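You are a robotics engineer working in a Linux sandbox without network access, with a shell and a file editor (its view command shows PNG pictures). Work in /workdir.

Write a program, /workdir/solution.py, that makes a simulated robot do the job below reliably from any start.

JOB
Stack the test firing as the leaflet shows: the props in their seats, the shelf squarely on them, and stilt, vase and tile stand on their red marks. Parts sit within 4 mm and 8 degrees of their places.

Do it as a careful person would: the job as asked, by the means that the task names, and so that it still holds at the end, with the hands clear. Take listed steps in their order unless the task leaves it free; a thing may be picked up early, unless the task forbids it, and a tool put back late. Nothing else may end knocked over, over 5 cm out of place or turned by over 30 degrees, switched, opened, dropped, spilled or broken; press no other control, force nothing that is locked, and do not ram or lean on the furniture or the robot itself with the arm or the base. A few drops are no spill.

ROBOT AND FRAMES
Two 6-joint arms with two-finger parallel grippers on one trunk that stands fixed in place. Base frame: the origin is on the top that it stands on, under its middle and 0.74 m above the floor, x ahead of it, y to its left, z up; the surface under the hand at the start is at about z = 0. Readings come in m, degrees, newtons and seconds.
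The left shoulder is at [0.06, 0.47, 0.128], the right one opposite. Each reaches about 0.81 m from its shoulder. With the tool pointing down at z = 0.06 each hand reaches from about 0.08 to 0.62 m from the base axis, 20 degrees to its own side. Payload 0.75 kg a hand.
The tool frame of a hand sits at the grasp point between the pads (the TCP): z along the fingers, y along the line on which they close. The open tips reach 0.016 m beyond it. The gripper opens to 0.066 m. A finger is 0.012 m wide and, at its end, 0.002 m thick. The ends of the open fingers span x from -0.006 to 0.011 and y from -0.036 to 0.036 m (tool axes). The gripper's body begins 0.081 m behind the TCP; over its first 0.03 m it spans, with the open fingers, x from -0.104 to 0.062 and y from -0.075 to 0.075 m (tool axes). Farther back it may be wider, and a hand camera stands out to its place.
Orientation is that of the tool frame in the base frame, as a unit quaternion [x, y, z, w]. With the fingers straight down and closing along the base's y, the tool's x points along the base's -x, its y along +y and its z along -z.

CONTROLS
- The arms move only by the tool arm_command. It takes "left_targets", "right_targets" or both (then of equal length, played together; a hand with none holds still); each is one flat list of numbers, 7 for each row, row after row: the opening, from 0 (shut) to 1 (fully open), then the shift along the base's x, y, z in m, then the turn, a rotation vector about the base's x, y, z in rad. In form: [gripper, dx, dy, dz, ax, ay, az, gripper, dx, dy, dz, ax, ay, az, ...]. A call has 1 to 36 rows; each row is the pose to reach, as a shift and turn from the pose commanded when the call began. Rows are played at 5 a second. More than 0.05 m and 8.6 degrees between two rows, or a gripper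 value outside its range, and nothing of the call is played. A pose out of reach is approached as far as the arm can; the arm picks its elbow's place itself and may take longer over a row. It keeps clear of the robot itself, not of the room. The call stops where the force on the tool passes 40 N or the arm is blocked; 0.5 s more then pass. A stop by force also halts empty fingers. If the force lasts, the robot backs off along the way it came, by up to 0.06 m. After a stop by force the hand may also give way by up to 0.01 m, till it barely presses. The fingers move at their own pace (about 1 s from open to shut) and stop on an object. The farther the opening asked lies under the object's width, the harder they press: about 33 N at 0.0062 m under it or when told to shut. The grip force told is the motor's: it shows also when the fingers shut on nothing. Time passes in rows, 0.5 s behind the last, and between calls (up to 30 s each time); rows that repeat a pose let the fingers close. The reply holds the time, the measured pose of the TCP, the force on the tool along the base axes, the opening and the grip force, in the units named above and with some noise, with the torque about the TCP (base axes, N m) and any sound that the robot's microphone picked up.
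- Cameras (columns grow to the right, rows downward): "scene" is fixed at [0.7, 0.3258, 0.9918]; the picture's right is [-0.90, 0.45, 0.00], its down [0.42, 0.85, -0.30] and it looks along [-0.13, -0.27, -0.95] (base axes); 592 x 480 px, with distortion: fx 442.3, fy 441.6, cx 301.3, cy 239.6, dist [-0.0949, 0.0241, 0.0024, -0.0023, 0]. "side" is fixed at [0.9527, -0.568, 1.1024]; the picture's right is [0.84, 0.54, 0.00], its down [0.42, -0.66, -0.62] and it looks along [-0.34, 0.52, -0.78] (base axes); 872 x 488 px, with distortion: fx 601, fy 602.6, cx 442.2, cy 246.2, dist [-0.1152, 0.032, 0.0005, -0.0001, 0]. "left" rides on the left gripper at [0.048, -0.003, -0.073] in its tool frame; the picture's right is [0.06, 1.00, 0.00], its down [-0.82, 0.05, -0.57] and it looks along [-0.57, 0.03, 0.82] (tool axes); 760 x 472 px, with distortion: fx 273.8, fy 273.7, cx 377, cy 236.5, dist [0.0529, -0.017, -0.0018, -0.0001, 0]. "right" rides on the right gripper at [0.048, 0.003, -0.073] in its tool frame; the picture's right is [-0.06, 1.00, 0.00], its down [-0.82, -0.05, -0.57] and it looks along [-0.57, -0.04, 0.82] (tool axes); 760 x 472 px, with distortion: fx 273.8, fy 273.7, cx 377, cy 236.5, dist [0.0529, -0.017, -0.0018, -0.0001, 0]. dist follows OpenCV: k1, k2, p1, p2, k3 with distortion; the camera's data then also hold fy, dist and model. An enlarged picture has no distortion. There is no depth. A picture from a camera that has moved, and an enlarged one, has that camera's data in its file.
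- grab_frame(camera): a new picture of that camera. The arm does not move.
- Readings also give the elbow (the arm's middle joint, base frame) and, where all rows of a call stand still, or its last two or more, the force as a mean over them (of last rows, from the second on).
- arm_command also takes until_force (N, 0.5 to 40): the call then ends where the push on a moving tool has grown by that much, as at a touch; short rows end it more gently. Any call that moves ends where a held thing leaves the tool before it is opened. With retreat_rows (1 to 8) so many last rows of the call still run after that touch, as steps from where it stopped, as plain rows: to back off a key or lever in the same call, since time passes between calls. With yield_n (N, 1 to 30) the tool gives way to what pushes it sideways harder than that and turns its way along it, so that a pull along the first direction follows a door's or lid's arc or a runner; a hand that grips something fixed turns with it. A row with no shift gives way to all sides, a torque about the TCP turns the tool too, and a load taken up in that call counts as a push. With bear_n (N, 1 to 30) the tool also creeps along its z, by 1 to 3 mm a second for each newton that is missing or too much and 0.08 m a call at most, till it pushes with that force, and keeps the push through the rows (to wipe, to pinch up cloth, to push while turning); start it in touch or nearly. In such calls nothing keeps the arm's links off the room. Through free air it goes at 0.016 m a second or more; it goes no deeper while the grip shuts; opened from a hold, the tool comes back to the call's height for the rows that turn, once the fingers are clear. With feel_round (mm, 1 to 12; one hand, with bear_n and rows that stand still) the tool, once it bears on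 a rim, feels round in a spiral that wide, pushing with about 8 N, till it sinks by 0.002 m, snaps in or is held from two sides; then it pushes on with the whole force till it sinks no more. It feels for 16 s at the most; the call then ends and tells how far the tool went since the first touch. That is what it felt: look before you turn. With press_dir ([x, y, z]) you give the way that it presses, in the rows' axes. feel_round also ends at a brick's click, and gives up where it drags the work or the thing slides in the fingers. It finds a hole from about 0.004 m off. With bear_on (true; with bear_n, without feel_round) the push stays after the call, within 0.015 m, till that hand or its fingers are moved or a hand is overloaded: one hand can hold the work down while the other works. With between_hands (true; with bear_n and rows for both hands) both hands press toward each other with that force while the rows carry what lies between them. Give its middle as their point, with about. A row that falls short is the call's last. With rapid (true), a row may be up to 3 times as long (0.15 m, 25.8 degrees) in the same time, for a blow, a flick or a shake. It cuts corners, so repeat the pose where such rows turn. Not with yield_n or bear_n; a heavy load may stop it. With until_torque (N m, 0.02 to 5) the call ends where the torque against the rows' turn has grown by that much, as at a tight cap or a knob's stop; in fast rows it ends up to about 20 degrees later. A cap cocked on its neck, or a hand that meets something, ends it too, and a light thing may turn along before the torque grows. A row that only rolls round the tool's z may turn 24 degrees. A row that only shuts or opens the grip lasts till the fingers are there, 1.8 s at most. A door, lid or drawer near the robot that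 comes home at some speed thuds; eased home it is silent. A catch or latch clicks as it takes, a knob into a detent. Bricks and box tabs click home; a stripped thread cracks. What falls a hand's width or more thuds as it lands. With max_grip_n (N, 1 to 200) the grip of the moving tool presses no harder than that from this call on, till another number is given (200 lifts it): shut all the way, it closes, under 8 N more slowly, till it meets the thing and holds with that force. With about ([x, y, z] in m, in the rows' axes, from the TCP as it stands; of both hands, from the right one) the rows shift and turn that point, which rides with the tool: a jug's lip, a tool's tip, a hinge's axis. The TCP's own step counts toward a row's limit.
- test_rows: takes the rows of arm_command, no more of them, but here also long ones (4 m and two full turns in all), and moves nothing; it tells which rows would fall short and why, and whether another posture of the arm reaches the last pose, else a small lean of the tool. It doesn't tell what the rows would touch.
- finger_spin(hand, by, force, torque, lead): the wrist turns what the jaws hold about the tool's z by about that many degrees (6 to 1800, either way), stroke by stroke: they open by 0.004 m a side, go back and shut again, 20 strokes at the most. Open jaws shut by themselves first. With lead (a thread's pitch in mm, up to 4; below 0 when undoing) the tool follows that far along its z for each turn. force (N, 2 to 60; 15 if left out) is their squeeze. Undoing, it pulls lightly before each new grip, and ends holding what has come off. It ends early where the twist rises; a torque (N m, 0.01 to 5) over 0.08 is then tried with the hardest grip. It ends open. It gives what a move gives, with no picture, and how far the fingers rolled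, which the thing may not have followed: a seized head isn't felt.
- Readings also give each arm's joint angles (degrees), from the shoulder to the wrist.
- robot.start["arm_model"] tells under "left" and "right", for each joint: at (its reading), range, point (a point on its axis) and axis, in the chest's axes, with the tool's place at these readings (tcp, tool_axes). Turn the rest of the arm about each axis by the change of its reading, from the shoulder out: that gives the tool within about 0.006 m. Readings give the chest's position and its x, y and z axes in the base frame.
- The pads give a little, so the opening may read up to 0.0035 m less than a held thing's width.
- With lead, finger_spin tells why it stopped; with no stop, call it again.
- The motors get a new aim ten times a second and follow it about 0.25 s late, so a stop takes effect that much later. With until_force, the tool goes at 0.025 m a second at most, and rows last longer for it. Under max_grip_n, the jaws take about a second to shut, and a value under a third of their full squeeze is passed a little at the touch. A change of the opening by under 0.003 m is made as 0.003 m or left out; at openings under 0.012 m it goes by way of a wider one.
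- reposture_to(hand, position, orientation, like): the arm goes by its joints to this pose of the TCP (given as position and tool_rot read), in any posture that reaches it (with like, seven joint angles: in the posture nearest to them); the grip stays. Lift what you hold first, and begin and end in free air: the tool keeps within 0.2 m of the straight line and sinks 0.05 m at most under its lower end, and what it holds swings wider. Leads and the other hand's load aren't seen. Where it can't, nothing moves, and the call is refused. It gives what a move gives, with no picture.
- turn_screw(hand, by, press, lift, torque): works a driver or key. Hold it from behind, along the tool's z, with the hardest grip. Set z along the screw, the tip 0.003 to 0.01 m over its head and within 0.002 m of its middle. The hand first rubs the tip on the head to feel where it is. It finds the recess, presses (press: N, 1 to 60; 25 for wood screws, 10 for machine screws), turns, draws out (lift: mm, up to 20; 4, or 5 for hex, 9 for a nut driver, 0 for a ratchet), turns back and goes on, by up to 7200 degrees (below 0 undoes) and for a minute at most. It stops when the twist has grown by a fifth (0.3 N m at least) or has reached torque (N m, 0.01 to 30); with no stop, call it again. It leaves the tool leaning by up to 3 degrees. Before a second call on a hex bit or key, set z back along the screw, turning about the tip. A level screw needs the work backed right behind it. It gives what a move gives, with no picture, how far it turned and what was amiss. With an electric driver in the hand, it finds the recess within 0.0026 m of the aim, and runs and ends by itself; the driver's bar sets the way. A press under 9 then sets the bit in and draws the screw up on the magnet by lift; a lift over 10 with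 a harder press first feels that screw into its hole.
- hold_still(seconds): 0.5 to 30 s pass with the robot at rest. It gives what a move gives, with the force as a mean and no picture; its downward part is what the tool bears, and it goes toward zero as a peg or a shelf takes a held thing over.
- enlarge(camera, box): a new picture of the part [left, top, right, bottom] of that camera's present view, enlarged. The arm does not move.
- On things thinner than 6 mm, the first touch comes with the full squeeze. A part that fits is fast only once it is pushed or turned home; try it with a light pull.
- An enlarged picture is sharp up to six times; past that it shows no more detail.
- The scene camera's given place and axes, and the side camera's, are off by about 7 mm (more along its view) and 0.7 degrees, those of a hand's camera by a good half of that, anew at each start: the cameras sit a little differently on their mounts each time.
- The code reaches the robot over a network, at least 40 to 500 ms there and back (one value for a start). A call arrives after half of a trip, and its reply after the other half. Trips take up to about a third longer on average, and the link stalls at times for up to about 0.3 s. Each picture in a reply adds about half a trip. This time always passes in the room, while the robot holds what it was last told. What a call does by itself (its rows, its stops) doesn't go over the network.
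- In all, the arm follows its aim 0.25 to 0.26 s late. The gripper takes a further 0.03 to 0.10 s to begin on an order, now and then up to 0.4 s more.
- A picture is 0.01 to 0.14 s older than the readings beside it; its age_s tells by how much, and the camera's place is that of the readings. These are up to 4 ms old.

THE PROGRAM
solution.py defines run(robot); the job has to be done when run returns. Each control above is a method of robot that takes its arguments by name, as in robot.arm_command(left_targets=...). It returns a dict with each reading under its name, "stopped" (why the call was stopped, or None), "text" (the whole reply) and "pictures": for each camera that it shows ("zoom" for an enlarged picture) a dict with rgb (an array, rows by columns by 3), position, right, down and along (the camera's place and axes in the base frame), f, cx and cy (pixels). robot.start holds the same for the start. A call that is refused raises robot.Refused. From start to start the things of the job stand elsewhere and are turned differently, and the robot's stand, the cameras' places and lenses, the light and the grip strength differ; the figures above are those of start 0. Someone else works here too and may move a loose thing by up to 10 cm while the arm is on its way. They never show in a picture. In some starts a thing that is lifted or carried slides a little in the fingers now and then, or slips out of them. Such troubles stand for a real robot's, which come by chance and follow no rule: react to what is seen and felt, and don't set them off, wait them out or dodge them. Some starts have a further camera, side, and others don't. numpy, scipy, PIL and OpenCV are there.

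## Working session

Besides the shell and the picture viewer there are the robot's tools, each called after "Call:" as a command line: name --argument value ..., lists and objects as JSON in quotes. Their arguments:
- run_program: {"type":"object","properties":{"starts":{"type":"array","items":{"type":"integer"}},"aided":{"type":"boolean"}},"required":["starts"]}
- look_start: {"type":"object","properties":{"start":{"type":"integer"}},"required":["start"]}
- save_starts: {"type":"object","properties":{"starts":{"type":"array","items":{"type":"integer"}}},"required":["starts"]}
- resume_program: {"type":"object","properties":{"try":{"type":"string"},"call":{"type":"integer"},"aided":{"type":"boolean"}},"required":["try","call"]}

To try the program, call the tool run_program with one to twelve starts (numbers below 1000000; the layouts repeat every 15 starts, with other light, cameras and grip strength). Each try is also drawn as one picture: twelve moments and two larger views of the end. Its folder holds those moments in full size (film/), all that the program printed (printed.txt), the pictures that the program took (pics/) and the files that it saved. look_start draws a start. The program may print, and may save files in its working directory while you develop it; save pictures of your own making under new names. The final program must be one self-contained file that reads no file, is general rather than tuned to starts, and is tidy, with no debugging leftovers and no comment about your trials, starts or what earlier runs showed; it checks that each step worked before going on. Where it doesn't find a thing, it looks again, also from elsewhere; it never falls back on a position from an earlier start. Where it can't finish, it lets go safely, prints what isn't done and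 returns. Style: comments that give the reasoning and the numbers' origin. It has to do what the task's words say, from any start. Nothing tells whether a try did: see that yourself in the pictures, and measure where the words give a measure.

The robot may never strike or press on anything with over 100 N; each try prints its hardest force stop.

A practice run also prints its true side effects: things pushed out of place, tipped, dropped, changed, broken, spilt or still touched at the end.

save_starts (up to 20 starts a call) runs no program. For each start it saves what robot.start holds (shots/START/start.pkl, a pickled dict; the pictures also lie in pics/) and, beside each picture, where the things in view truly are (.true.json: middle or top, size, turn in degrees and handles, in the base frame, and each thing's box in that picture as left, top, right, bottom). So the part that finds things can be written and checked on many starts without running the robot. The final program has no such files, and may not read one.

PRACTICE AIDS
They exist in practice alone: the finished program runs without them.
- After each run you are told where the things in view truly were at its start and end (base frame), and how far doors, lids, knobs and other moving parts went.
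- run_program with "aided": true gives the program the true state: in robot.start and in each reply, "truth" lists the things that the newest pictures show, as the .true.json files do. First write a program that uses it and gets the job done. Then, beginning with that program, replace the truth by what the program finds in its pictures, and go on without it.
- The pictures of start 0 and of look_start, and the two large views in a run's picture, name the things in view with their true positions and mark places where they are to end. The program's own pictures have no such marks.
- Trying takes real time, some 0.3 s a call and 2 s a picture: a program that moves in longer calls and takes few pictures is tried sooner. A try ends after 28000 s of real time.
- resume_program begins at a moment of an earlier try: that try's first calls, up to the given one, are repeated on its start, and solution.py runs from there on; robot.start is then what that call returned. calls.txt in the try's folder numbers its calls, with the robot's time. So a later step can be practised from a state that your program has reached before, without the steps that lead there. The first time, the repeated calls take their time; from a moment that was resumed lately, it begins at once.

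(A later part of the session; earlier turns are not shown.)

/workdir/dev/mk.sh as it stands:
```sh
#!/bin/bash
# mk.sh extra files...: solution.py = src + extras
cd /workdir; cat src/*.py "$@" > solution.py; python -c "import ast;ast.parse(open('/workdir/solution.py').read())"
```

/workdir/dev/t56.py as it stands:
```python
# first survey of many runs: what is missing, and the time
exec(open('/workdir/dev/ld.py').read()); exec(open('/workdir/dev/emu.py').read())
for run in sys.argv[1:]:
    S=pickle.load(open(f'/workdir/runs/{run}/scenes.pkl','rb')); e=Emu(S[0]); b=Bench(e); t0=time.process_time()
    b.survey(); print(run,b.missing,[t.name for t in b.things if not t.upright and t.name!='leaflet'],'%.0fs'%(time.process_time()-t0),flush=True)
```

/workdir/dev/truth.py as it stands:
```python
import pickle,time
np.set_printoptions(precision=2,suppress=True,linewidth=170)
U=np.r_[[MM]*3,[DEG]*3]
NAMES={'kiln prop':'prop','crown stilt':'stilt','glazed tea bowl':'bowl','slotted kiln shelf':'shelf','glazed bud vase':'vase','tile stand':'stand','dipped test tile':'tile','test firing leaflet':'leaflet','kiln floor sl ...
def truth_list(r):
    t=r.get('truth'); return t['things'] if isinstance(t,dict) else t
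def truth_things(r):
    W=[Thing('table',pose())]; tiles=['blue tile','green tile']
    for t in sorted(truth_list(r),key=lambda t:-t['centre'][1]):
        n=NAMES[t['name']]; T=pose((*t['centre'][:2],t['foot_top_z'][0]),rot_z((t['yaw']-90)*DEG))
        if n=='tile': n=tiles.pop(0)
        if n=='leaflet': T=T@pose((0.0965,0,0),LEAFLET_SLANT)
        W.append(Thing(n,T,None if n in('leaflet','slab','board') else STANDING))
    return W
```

```bash
cd /workdir; cat src/f_plan.py src/e_hand.py
```

```text
# ---------------------------------------------------------------------------
# Planning: which hand takes a part, and how, so that both ends of its trip are
# within reach and leave room for the hand.
# ---------------------------------------------------------------------------
STAND_OFF = 35 * MM  # from here on the fingers go straight in, steered by the camera
HOVER = 22 * MM  # and from this height a part goes straight down
LONGEST_SPAN = FULL_REACH - 11 * MM  # leaves the elbow some 20 degrees of bend
AMPLE_GAPS = np.array([8, 14]) * MM  # for the fingers, and for the arm that no camera sees
EASY_TRIP, HARD_TRIP = 4.0, 8.0  # costs with room and reach to spare, and with little of them
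# For each part: the point between the pads (mm), the hand's headings (degrees)
# and the part's width there. Props and tiles hang from above their middles; the
# shelf is taken by the bar between its two finger holes, higher up if it lies on a top.
GRIPS = {
    "stilt": [((0, 0, 8), range(0, 120, 15), 42)],
    "bowl": [((0, 0, 25), [0], 57)],
    "prop": [((0, 0, 44), [0], 25)],
    "shelf": [((0, 0, z), [0, 180], 24) for z in (6, 8)],
    "vase": [((0, 0, 21), [0], 52.6)],
    "stand": [((0, y, 11), [90], 25.8) for y in (-24, -12, 0, 12, 24)],
    **dict.fromkeys(SLOTS, [((0, y, 37), [90], 7) for y in (-4, 0, 4)] + [((0, 0, 38), [0], 26)]),
}
# More holds for fallen parts, with the fingertips short of the top under them: the point,
# the turn from a grip along the part's y, and the width. A flat tile is taken by its sides
# or its ends, and the stand by one end, on which it is then set to be turned further.
NIPS = {
    "stand": [((0, -20, 9), (90, 0, 0), 18), ((0, -20, 6), (0, 0, 90), 25.8)],
    **dict.fromkeys(SLOTS, [((x, 0, z), (roll, 0, 0), width) for x in (-5, 5)
                            for z, roll, width in ((38, 0, 26), (25, 90, 50))]),
}
Grip = collections.namedtuple("Grip", "key T width opening cost")
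Trip = collections.namedtuple("Trip", "cost thing hand grip take put")
cheapest = operator.itemgetter(0)  # plans and options begin with their cost


def grips_on(thing):
    """A steep hand sees its target from above, and a grip over the middle of a part is
    not twisted by its weight. The fingers open with millimetres to spare, with few only
    in a tight place. A fallen part may be taken from any side."""
    holds = [(point, rot_z(heading * DEG), width)
             for point, headings, width in GRIPS[thing.name] for heading in headings]
    tilts, steepest, spares = range(-30, 91, 10), 0, (18, 8)
    if thing.fallen:
        tilts, steepest, spares = range(-165, 181, 15), 75, (12, 6)
        holds += [(point, turn(np.array(spin) * DEG), width)
                  for point, spin, width in NIPS.get(thing.name, [])]
    for (k, (point, R, width)), tilt, spare in itertools.product(enumerate(holds), tilts, spares):
        R = R @ hand_axes(0, tilt * DEG)
        cost = ((abs(tilt) - steepest) / 45) ** 2 + (point[1] / 25) ** 2 + 4 * (spare < 10)
        if thing.name == "prop":  # leaning back, the camera gets over it and loses its foot
            cost += np.clip(-10 - tilt, 0, 20) / 15
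        yield Grip((thing.name, k, tilt), pose(np.array(point) * MM - R @ PAD, R),
                   width * MM, min((width + spare) * MM, FULL_OPENING), cost)


def alike_turns(shape):
    """The turns about the vertical that leave a shape as it was."""
    return [pose(R=rot_z(a)) for a in np.arange(0, 2 * np.pi - 1e-6, shape.period or 10 * DEG)]


def backed(tool, by):
    return tool @ pose((0, 0, -by))


def strain(hand, tools):
    """What the poses cost the arm: infinite out of its reach, high near its limits."""
    span = max(hand.span(T) for T in tools)
    if span > LONGEST_SPAN:
        return np.inf
    joints = np.array([hand.joints_for(T) for T in tools])
    spare = min((joints - JOINT_LOW).min(), (JOINT_HIGH - joints).min())
    if spare < 0:
        return np.inf
    return max(1 - (LONGEST_SPAN - span) / (25 * MM), 0) ** 2 + max(1 - spare / (10 * DEG), 0) ** 2


def best_turn(hand, thing, at, grip, others):
    """(cost, turn) of the best way to hold a thing that stands at a pose."""
    there = thing.moved_to(at)
    options = []
    for spin in alike_turns(thing.shape):
        tool = at @ spin @ grip.T
        tools = [tool, backed(tool, STAND_OFF), shifted(tool, HOVER * UP)]
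        # The fingers close as level as the part lets them, and never point upward.
        slant = 35 * DEG if thing.shape.period else 12 * DEG
        if abs(tool[2, 1]) < np.sin(slant) and tool[2, 2] < np.sin(5 * DEG):
            options.append((strain(hand, tools) + 3 * abs(tool[2, 1]), spin, tools))
    best = (np.inf, None)
    for cost, spin, tools in sorted(options, key=cheapest):
        if cost >= best[0]:
            break
        joints = [hand.joints_for(T) for T in tools]
        gaps = np.min([hand.gaps(q, grip.opening, others) for q in joints], 0)
        if min(*gaps, *hand.gaps(joints[0], grip.opening, [there])) > 1 * MM:
            sight = np.linspace((tools[0] @ hand.mount)[:3, 3], at[:3, 3] + 12 * MM * UP, 12)
            hidden = clearance(sight[:-3], 0, others, 8 * MM) < 8 * MM
            cost += 3 * (np.maximum(1 - gaps / AMPLE_GAPS, 0) ** 2).sum() + 2 * hidden
            best = min(best, (cost, spin), key=cheapest)
    return best


def best_trip(hands, thing, start, goal, others):
    """The cheapest way for one hand to carry a thing from start to goal, if any."""
    best = Trip(np.inf, *[None] * 5)
    for grip in sorted(grips_on(thing.moved_to(start)), key=lambda grip: grip.cost):
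        for hand in hands:
            cost, spins = grip.cost + 0.5 * hand.failures[grip.key] ** 2, []
            for at in (goal, start):
                if cost < best.cost:
                    more, spin = best_turn(hand, thing, at, grip, others)
                    cost += more
                    spins.append(spin)
            if cost < best.cost:
                best = Trip(cost, thing, hand, grip, *spins[::-1])
    return best


def free_spots(reach, tops, others):
    """Poses on the tops that leave room round a thing of some reach, and miss the seats."""
    foot = at_height(circle(reach + 15 * MM, n=12), 4 * MM)
    spots = []
    for top in tops:
        half = top.shape.high[:2] - reach - 10 * MM
        for xy in itertools.product(*(np.arange(-h, h, 15 * MM) for h in half)):
            T = top.T @ pose((*xy, TOPS[top.name] * MM))
            to_seat = norm(np.array(SEATS)[:, :2] * MM - xy).min() if top.name == "slab" else np.inf
            if (to_seat > reach + 20 * MM and clearance(apply(T, foot), 0, others) > 0
                    and clearance(apply(T, [(0, 0, reach + 21 * MM)]), reach, others) > 20 * MM):
                spots.append(T)
    return spots


def best_relay(hands, thing, spots, goal, others):
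    """(cost, first trip, spot) for putting a thing down, and taking it on to a goal, if any.

    Spots between the arms come first, as both can reach them; then those near the thing.
    """
    def farthest(spot):
        return max(norm(spot[:2, 3] - hand.shoulder[:2]) for hand in hands)

    best = (np.inf, None, None)
    if not best_trip(hands, thing, thing.T, thing.T, others).hand:
        return best
    for order in (farthest, lambda spot: norm(spot[:3, 3] - thing.p)):
        for spot in sorted(spots, key=order)[:24:1 + 2 * (len(spots) > 8)]:
            first = best_trip(hands, thing, thing.T, spot, others)
            cost = first.cost
            if cost < best[0] and goal is not None:
                cost += best_trip(hands, thing, spot, goal, others).cost
            best = min(best, (cost, first, spot), key=cheapest)
        if best[0] < EASY_TRIP:
            break
    return best


def lookout(hand, point, things):
    """A posture with room all round that looks at a point, the picture's width along y."""
    x, y, _ = point - hand.shoulder
    for back, tilt in itertools.product((0.22, 0.26, 0.3), (20, 30, 10, 40, 0, -10)):
        lean = turn(np.array([y, -x, 0]) / np.hypot(x, y) * tilt * DEG)
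        tool = backed(pose(point, lean @ hand_axes(0, 0)), back)
        q = hand.joints_for(tool)
        if strain(hand, [tool]) == 0 and hand.gaps(q, FULL_OPENING, things).min() > 29 * MM:
            return q
    return None


# ---------------------------------------------------------------------------
# A hand: an arm that knows, from its camera, where its fingers truly are.
# ---------------------------------------------------------------------------
# The readings' error is modelled as an offset in each joint, a slack in each
# that is forgotten as the posture changes, and a shift of the arm's base against
# the frame in which the scene camera placed the things.
OFFSET_DOUBT = np.array([2, 2, 2, 3, 3, 3]) * DEG
SLACK_DOUBT, SLACK_MEMORY, SLACK_FLOOR = 0.35 * DEG, 60 * DEG, 0.06 * DEG
BASE_DOUBT = np.array([15, 15, 3]) * MM
FIRST_DOUBT = np.diag(np.r_[OFFSET_DOUBT, [SLACK_DOUBT] * 6, BASE_DOUBT] ** 2)
# Balls round the gripper's body (x, y, z, radius in tool axes): the fingers'
# rail, the block behind it, the camera and the wrist.
BODY = np.array([(0, y, -88, 22) for y in range(-60, 61, 20)]
                + [(-90, 0, -84, 26), (-65, 0, -88, 26), (-40, 0, -100, 26)]
                + [(48, 0, -80, 16), (48, 0, -97, 16)]
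                + [(0, 0, z, 38) for z in range(-120, -211, -30)]) * MM
# The links are bars of some 22 mm radius; the rest is for the doubt in their places.
LINK_RADIUS = 27 * MM
# The gaps kept on the way by the fingers and by the arm, and what will do at need.
# The first allows for a load that has slid down.
ROOMS = np.array([(22, 15), (15, 15), (15, 8), (12, 2), (6, 0), (3, 0), (0, 0)]) * MM
# Someone may move a part unseen, so the fingers travel above the tallest one:
# the vase on the board, 82 mm high.
SAFE_HEIGHT = 95 * MM
ROW_SHIFT, ROW_TURN = 30 * MM, 8 * DEG  # the most for a row, under the limits
# How far a gripped thing may be from where it was. If it slides, it stays in the
# plane of the pads, so that doubt is in tool axes.
IN_HAND = doubt(0.5, 0.5, 0.6, 0.6)
SLID = np.diag([4 * MM, 0.2 * MM, 4 * MM, 0.2 * DEG, 8 * DEG, 0.2 * DEG]) ** 2
PAD = np.array([3, 0, 11]) * MM  # the middle of the fingertips' pads, in tool axes


def size_of(step):
    """A step as one length. Height matters less, and a turn acts over 35 mm."""
    return max(norm(step[:2]), abs(step[2]) / 2, 35 * MM * norm(step[3:]))


class Hand(Arm):
    def __init__(self, robot, name, bench):
        super().__init__(robot, name)
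        self.bench, self.held = bench, None
        # The held thing's pose in tool axes: as last seen, and as it was gripped.
        self.grasp = self.gripped = None
        self.grip_share = 0.0  # how well it matched then; a slide shows as a drop
        self.failures = collections.Counter()  # of each grip
        self.mount = inv(self.told) @ Picture(robot.start["pictures"][name]).told
        self.mount_share = 0.0
        self.error, self.error_cov = np.zeros(15), FIRST_DOUBT.copy()
        # Parked ahead of its shoulder and a little outward, it hides nothing.
        self.home = self.inverse(pose(self.shoulder + (0.25, -0.08 * self.side, 0.11),
                                      hand_axes(0, 0)))

    def true_frames(self, q):
        T, places, axes = self.frames(q + self.error[:6] + self.error[6:12])
        return shifted(T, self.error[12:]), places + self.error[12:], axes

    @property
    def tool(self):
        return self.true_frames(self.q)[0]

    def joints_for(self, T):
        return self.inverse(shifted(T, -self.error[12:])) - self.error[:6] - self.error[6:12]

    def span(self, T):
        return norm(self.to_wrist(T) - self.error[12:])

    def fingers(self, tool):
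        return [Thing("finger", tool @ pose((0, side * self.width / 2, 0)), None, shape, True)
                for side, shape in FINGERS.items()]

    def hold(self, thing):
        """Take note that the thing rides with the hand from now on; None ends that."""
        if self.held:
            self.held.rides = False
        self.held = thing
        if thing:
            thing.rides, thing.doubt = True, IN_HAND
            self.grasp = self.gripped = inv(self.tool) @ thing.T
            self.grip_share = thing.share
        # A change of load bends the arm anew.
        self.give_cov[:, 0, 0] += (0.25 * DEG) ** 2
        self.error_cov[6:12, 6:12] += np.eye(6) * (0.15 * DEG) ** 2

    def follow(self, legs, free=True):
        before = self.q
        try:
            super().follow(legs, free)
        finally:
            kept = np.exp(-norm(self.q - before) / SLACK_MEMORY)
            scale = np.r_[np.ones(6), np.full(6, kept), np.ones(3)]
            self.error *= scale
            self.error_cov *= np.outer(scale, scale)
            self.error_cov[6:12, 6:12] += np.eye(6) * (
                (1 - kept ** 2) * SLACK_DOUBT ** 2 + SLACK_FLOOR ** 2)
            if self.held:
                self.held.T = self.tool @ self.grasp

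    # -- Looking ------------------------------------------------------------
    def find_mount(self):
        """Find the camera's true place on the hand, from the open fingertips."""
        zoom = self.robot.enlarge(camera=self.name, box=[230, 130, 530, 316])
        picture, fingers = Picture(zoom["pictures"]["zoom"]), self.fingers(pose())
        for finger in fingers:
            finger.rides = False
        view = View(picture, self.mount, doubt(4, 4, 0.4, 0.4))
        fits = [Fit([view], fingers, fingers, (50, 35, 25) + FAR[:-2],
                    np.r_[aside, 0, 0, 0, 0])
                for aside in [(0, 0), *circle(5 * MM, n=4)]]
        fit = max(fits, key=matched)
        if fit.share > max(self.mount_share, POOR_MATCH):
            self.mount, self.mount_share = fit.camera, fit.share

    def look(self, sought=None, from_above=False):
        """Take a picture, and correct the hand's pose and the things' by it.

        The held thing and the sought one are also looked for farther off. The
        hand's camera tells distances poorly, which a view from above makes up for.
        """
        picture = Picture(self.robot.grab_frame(camera=self.name)["pictures"][self.name])
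        tool, places, axes = self.true_frames(self.q)
        camera = tool @ self.mount
        J = np.c_[np.cross(axes, camera[:3, 3] - places), axes].T
        J = np.c_[J, J, np.eye(6, 3)]
        view = View(picture, camera, J @ self.error_cov @ J.T)
        # Setting out from the pose as gripped keeps one wrong fit from lasting.
        if self.held:
            self.held.T = tool @ self.gripped
        things, watched = self.bench.things + self.fingers(tool), self.bench.watched

        def fitted(views, reaches, first):
            fit = Fit(views, things, watched, reaches, first, NEAR[2] if views[1:] else NEAR[0])
            if not (self.held and self.seek_slide(fit)):
                return fit
            self.held.T = camera @ inv(fit.camera) @ fit.seen[self.held].T
            return Fit(views, things, watched, NEAR, step_between(camera, fit.camera), NEAR[2])

        found = best_camera(view, things, watched)
        if found.share < GOOD_MATCH:
            # An earlier picture may have misled the hand, which then is too sure of itself.
            wider = self.error_cov + FIRST_DOUBT / 4
            anew = best_camera(view._replace(cov=J @ wider @ J.T), things, watched)
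            if anew.share > found.share + 0.08:
                self.error_cov, view, found = wider, anew.views[0], anew
        fit = fitted([view], NEAR, step_between(camera, found.camera))
        if fit.share < POOR_MATCH:
            raise Trouble(f"the {self.name} camera does not show what was expected")
        if from_above:
            above = self.bench.close_view(self.held.middle)._replace(balls=self.balls(self.q))
            both = fitted([view, above], FAR[1:], step_between(camera, fit.camera))
            points, share = both.match(self.held, 1)
            if points >= 20 and share >= CLEAR_MATCH and both.share > fit.share - 0.1:
                fit = both
        gain = self.error_cov @ J.T @ np.linalg.inv(view.cov)
        self.error += gain @ step_between(camera, fit.camera)
        self.error_cov -= gain @ (view.cov - fit.camera_cov) @ gain.T
        if sought and fit.seen[sought].share < GOOD_MATCH:
            aside = [np.r_[way, 0, 0, 0, 0] for way in [(0, 0), *circle(5 * MM, n=4)]]
            fit.seek(sought, aside, 16 * sought.doubt)
        for thing in watched:
            twin = fit.seen[thing]
            thing.points, thing.share = twin.points, twin.share
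            if thing.in_sight and not self.bench.covered(thing):
                thing.T = twin.T
        if self.held:
            if self.held.in_sight:
                self.grasp = self.mount @ inv(fit.camera) @ self.held.T
            self.held.T = self.tool @ self.grasp
        return fit

    def seek_slide(self, fit):
        """Try the held thing's last pose, and new ones if it matches far worse than it did."""
        held, tool = self.held, fit.camera @ inv(self.mount)
        before, axes = fit.seen[held], block_diag(tool[:3, :3], tool[:3, :3])
        spread, last = axes @ SLID @ axes.T, step_between(before.T, tool @ self.grasp)

        def poor():
            points, share = fit.match(held, -1)
            return (fit.seen[held].share < max(self.grip_share - 0.15, CLEAR_MATCH)
                    or points >= 20 and share < CLEAR_MATCH)

        if size_of(last) > 1.5 * MM:
            fit.seek(held, [last], spread, 0.02, NEAR)
        if poor():  # its weight may draw it down till the pads are at its very top
            drops = np.outer(np.arange(3, 22, 3) * MM, np.r_[-UP, 0, 0, 0])
            fit.seek(held, drops, spread, reaches=NEAR)
        if poor():
            lever = fit.seen[held].p - apply(tool, PAD)
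            steps = [np.r_[np.cross(swing, lever), swing]
                     for swing in np.outer([0, -8 * DEG, 8 * DEG], tool[:3, 1])]
            steps += [axes @ (x, 0, z, 0, 0, 0) for x, z in circle(5 * MM, n=4)]
            fit.seek(held, steps, spread)
        return fit.seen[held] is not before

    # -- Moving -------------------------------------------------------------
    def balls(self, q):
        """Balls (x, y, z, radius) that cover the arm, but for its fingers."""
        T, (shoulder, _, elbow, wrist, _, _), axes = self.true_frames(q)
        # The upper arm runs straight for most of its length, then bends to the elbow.
        bar = turn(-ELBOW_BEND * axes[1]) @ (elbow - shoulder)
        links = np.r_[np.linspace(shoulder, shoulder + bar, 24), np.linspace(elbow, wrist, 16)]
        return np.c_[np.r_[apply(T, BODY[:, :3]), links],
                     np.r_[BODY[:, 3], np.full(len(links), LINK_RADIUS)]]

    def gaps(self, q, width, things, load=None):
        """The least gaps to the things: of the fingers with a (shape, grasp) load,
        and of the rest of the arm."""
        fine = [shape.skin + (0, side * width / 2, 0) for side, shape in FINGERS.items()]
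        fine = np.vstack(fine + ([apply(load[1], load[0].skin)] if load else []))
        balls = self.balls(q)
        return np.array([clearance(apply(self.true_frames(q)[0], fine), 0, things),
                         clearance(balls[:, :3], balls[:, 3], things)])

    def slide(self, T, pace=8 * MM, free=True):
        """Go straight to a pose nearby. Four rows or more end truest."""
        start, step = self.tool, step_between(self.tool, T)
        count = max(int(1.6 * max(norm(step[:3]) / pace, norm(step[3:]) / (3 * DEG))) + 2, 4)
        self.follow([[self.joints_for(nudged(start, step * f)) for f in eased(count)]], free)

    def raised(self, q, lift):
        """The joints that hold the tool higher up, drawn in where the reach ends."""
        T = shifted(self.true_frames(q)[0], lift * UP)
        way = self.to_wrist(T)
        level = np.sqrt(max(max(self.span(self.true_frames(q)[0]), 0.58) ** 2 - way[2] ** 2, 0.04))
        T = shifted(T, way * (1, 1, 0) * min(level / norm(way[:2]) - 1, 0))
        return np.clip(self.joints_for(T), np.minimum(JOINT_LOW, q), np.maximum(JOINT_HIGH, q))

    def leg(self, a, b):
        """Rows of joint readings from a to b."""
        poses = [self.forward(q) for q in np.linspace(a, b, 7)]
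        steps = np.array([step_between(*pair) for pair in zip(poses, poses[1:])])
        rows = 6 * max(norm(steps[:, :3]).max() / ROW_SHIFT, norm(steps[:, 3:]).max() / ROW_TURN)
        return [a + (b - a) * f for f in eased(int(1.7 * rows) + 2)] if rows > 0.03 else [b]

    def safe_lift(self, q):
        """How far the hand has to rise from a posture to pass over the board's parts."""
        points = np.r_[[(0, 0, 16 * MM)], BODY[:, :3]]
        if self.held:
            points = np.r_[points, apply(self.grasp, self.held.shape.points)]
        return max(SAFE_HEIGHT - apply(self.true_frames(q)[0], points)[:, 2].min(), 0)

    def ways(self, q):
        """Postures to pass on the way to q: at a safe height, at others, then detours."""
        safe = np.array([self.safe_lift(self.q), self.safe_lift(q)])
        lifts = np.array(list(itertools.product([0, 30, 60, 100, 150], repeat=2))) * MM
        for first, last in [safe, *sorted(lifts, key=lambda pair: np.maximum(
                pair - safe, 5 * (safe - pair)).sum())]:
            yield [self.raised(self.q, first), self.raised(q, last)]
        chance = np.random.default_rng(0)
        for _ in range(40):
            a, b = (self.raised(end, chance.uniform(0, 80 * MM)) for end in (self.q, q))
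            via = self.raised(a + (b - a) * chance.uniform(0, 1, 6), chance.uniform(0, 120 * MM))
            yield [a, via, b]

    def travel(self, q):
        """Go to a posture by the first way that keeps clear of everything."""
        things = [thing for thing in self.bench.things if thing is not self.held]
        load = self.held and (self.held.shape, self.grasp)
        ends = [(self.forward(end)[:3, 3], self.gaps(end, self.width, things, load))
                for end in (self.q, q)]

        def clear(row, room):
            # Near its ends, a way cannot have much more room than they have.
            near = [gaps - 2 * MM + 0.15 * norm(self.forward(row)[:3, 3] - p) for p, gaps in ends]
            return (self.gaps(row, self.width, things, load) >= np.min([room, *near], 0)).all()

        for room, way in itertools.product(ROOMS, self.ways(q)):
            pairs = list(zip([self.q, *way], [*way, q]))
            if all(clear(row, room) for a, b in pairs
                   for row in np.linspace(a, b, 2 * len(self.leg(a, b)))):
                legs = [self.leg(a, b) for a, b in pairs if norm(b - a) > 1e-3]
                return self.follow(legs or [[q]])
        raise Trouble(f"the {self.name} arm finds no clear way")

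    def close_in(self, T, within, point=pose(), pace=8 * MM):
        """Slide to a pose, again and again till a point of the tool is near enough.

        Every move ends some 0.7 mm off at random, which the readings show.
        """
        for _ in range(5):
            if size_of(step_between(self.tool @ point, T @ point)) < within:
                return
            self.slide(T, pace)


def best_camera(view, things, watched):
    """Fit the camera to the standing things: from its expected pose, then from likely others.

    Where the pose is in doubt by millimetres, some edges may match their neighbours'.
    So the search then goes on till nearly all of them match.
    """
    standing = [thing for thing in watched if not thing.rides]
    enough = SURE_MATCH + 0.05 if np.trace(view.cov[:3, :3]) > (10 * MM) ** 2 else GOOD_MATCH
    fit = Fit([view], things, standing, NEAR, loose_within=0)
    chance = np.random.default_rng(0)
    for count in (1, 12, 40):
        if fit.share >= enough:
            break
        guesses = [view.camera] + [nudged(view.camera, step) for step in
                                   chance.multivariate_normal(np.zeros(6), view.cov, count - 1)]
        found = [(score, swung(view.picture, guess, shift)) for guess in guesses
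                 for score, shift in Edges(view, guess, things, standing, 12)
                 .best_shifts(guess, 90, 3)]
        found.sort(key=lambda pair: -pair[0])
        fits = [Fit([view], things, standing, FAR, step_between(view.camera, first), 0)
                for _, first in found[:4]]
        fit = max([fit, *fits], key=matched)
    return fit
```

```bash
cd /workdir; export OMP_NUM_THREADS=1; echo "import resource; print('RSS MB',resource.getrusage(0).ru_maxrss/1024)" >> dev/t56.py;  echo "import resource; print('RSS MB',resource.getrusage(0).ru_maxrss/1024)" >> dev/t60.py; R=($(ls runs | grep -E '^(037|038|039|040|042)_')); n=${#R[@]}; h=$((n/2)); (python dev/t56.py ${R[@]:0:h} > /tmp/r1.txt 2>&1 & python dev/t56.py ${R[@]:h} > /tmp/r2.txt 2>&1; wait); cat /tmp/r1.txt /tmp/r2.txt | cut -c1-120 | grep -v '\[\] \[\]'; wc -l /tmp/r1.txt /tmp/r2.txt
```

```text
Still running in the background as job /tmp/bash_jobs.1000/57ac3fbba2c6 (pid 2710).
```

```bash
cd /workdir; cat /tmp/bash_jobs.1000/57ac3fbba2c6/stdout; export OMP_NUM_THREADS=1; C=($(cat /tmp/cases.txt)); (OUT=v/a.png python dev/t60.py ${C[@]:0:9} > /tmp/r1.txt 2>&1 & OUT=v/b.png python dev/t60.py ${C[@]:9} > /tmp/r2.txt 2>&1; wait); cat /tmp/r1.txt /tmp/r2.txt | cut -c1-150
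```

```text
039_start66 ['vase'] [] 38s
RSS MB 280.9140625
RSS MB 277.51953125
  26 /tmp/r1.txt
  26 /tmp/r2.txt
  52 total
Still running in the background as job /tmp/bash_jobs.1000/c0d6c3a292a9 (pid 2859).
```

```bash
cat /tmp/bash_jobs.1000/c0d6c3a292a9/stdout | tail -20
```

```text
  52 total
041_start11:2:14 green tile err 0.4 lean 2 ([0.382, -0.078, 0.051], 2, 90.0) cpu 106
041_start11:4:27 stand err 0.5 lean 40 ([0.473, -0.022, 0.043], 40, 83.0) cpu 125
041_start12:5:31 blue tile err 0.4 lean 107 ([0.395, -0.069, 0.025], 109, 68.0) cpu 107
041_start12:11:77 vase err 1.1 lean 100 ([0.445, -0.21, 0.034], 100, 79.0) cpu 9
041_start2:2:14 green tile err 2.1 lean 71 ([0.301, -0.111, 0.011], 73, -106.0) cpu 112
041_start2:7:44 green tile err 1.8 lean 90 ([0.403, -0.044, 0.016], 90, 38.0) cpu 11
041_start2:14:74 vase err 2.2 lean 101 ([0.346, -0.194, 0.034], 100, 140.0) cpu 44
041_start3:3:22 green tile err 0.8 lean 50 ([0.399, -0.035, 0.038], 49, 88.0) cpu 111
041_start3:7:47 blue tile err 0.8 lean 90 ([0.409, -0.004, 0.046], 90, 168.0) cpu 142
RSS MB 427.73046875
041_start3:12:91 vase err 0.7 lean 124 ([0.372, -0.253, 0.032], 123, -141.0) cpu 69
041_start5:1:9 blue tile err 0.7 lean 89 ([0.391, -0.058, 0.025], 90, -104.0) cpu 11
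041_start5:5:40 green tile err 0.5 lean 91 ([0.43, -0.073, 0.016], 90, 173.0) cpu 68
041_start5:13:65 vase err 0.6 lean 100 ([0.417, -0.205, 0.034], 100, -30.0) cpu 8
041_start9:2:14 green tile err 0.7 lean 86 ([0.378, -0.106, 0.03], 90, -70.0) cpu 109
041_start9:5:37 stand err 0.9 lean 29 ([0.466, -0.036, 0.038], 29, 90.0) cpu 138
041_start9:8:57 green tile err 0.9 lean 115 ([0.31, -0.105, 0.014], 115, 91.0) cpu 156
041_start9:12:89 vase err 0.9 lean 100 ([0.425, -0.21, 0.034], 100, -56.0) cpu 38
RSS MB 393.4140625
```

```bash
cd /workdir; cp -r src bak/src_044; dev/mk.sh dev/truth.py dev/trace.py; cat dev/sum.py; tail -25 dev/trace.py
```

```text
# summary of runs: true end errors (from the last survey's truth where aided), troubles, tries
import sys,re,glob,pickle,numpy as np
for d in sorted(sum((glob.glob(f'/workdir/runs/{a}*') for a in sys.argv[1:]),[]),key=lambda s:(s[:17],int(s.split('start')[1]))):
    try: T=open(d+'/trace.txt').read()
    except: continue
    parts=re.split(r'(?=CARRY )',T)[1:]; out=[]
    for p in parts:
        m=re.match(r'CARRY (\w+)(?: tile)? (\w)\w+ cost \S+ tilt (\S+)',p); put=p.split(' PUT')[1] if ' PUT' in p else ''
        out.append(f"{m[1][:5]}{m[2].upper()}{m[3]}:{len(re.findall('look#',put))}"+('v' if ' 2V' in put else '')+('!' if 'TROUBLE' in p else '')+('D' if 'DG' in p else ''))
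    print(d.split('/')[-1],' '.join(out))
    for l in re.findall(r'(?:TROUBLE|STOPPED|TRUE-MOVE).*',T): print('    ',l[:150])
traced(Carry,'run',_c)
traced(Hand,'find_mount',lambda h:(lambda:f'  mount {h.name} {h.mount_share:.2f}'))
traced(Arm,'press',lambda h,by:(lambda z=h.told[2,3]:f'  press {(h.told[2,3]-z)/MM:.1f} Fz {force(h)[2]}'))
traced(Carry,'put',lambda c,goal,*a,**k:GOAL.__setitem__(0,goal) or f' PUT call {c.hand.robot.n}')
SC=[]
def _s(b):
    rec=dict(things=[(t.name,t.T.copy()) for t in b.things],camera=b.camera); t0=time.process_time()
    def after():
        rec.update(pic=_pack(b.robot.pics['scene']),zooms=[_pack(dict(rgb=v.picture.rgb,f=v.picture.f[0],cx=v.picture.centre[0],cy=v.picture.centre[1])) for _,v in b.zooms[:8]],truth=b.robot.truth,after=[(t.name,t.T.copy()) for t in b.things]); SC.append(rec)
        S=inv(b.named('slab')[0].T); old=rec['things']
        ch=[t for t in b.watched if not any(n==t.name and norm(T[:3,3]-t.p)<0.003 for n,T in old)]
        near=[t for t in b.named(*PARTS) if norm(apply(S,t.p)[:2])<0.1]
        return f"SURVEY#{len(SC)-1} cpu {time.process_time()-t0:.0f} z{len(b.zooms)} missing {b.missing} new {[t.name for t in ch] if len(old)>1 else ''} "+' '.join(f"{t.name[:5]}{(apply(S,t.p)[:2]/MM).round(1)}" for t in near)
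    return after
traced(Bench,'survey',_s)
_T=Trouble.__init__
def _t(s,*a): _T(s,*a); say('TROUBLE',*a)
Trouble.__init__=_t
_run=run
def run(robot):
    AIDED[0]='truth' in robot.start; spy=Spy(robot); t0=time.time()
    try: _run(spy)
    except Exception: traceback.print_exc(limit=-4,file=sys.stdout)
    finally:
        pickle.dump(LOG,open('looks.pkl','wb')); pickle.dump(SC,open('scenes.pkl','wb')); print(f'looks {len(LOG)} real {time.time()-t0:.0f} cpu {time.process_time():.0f}')
```

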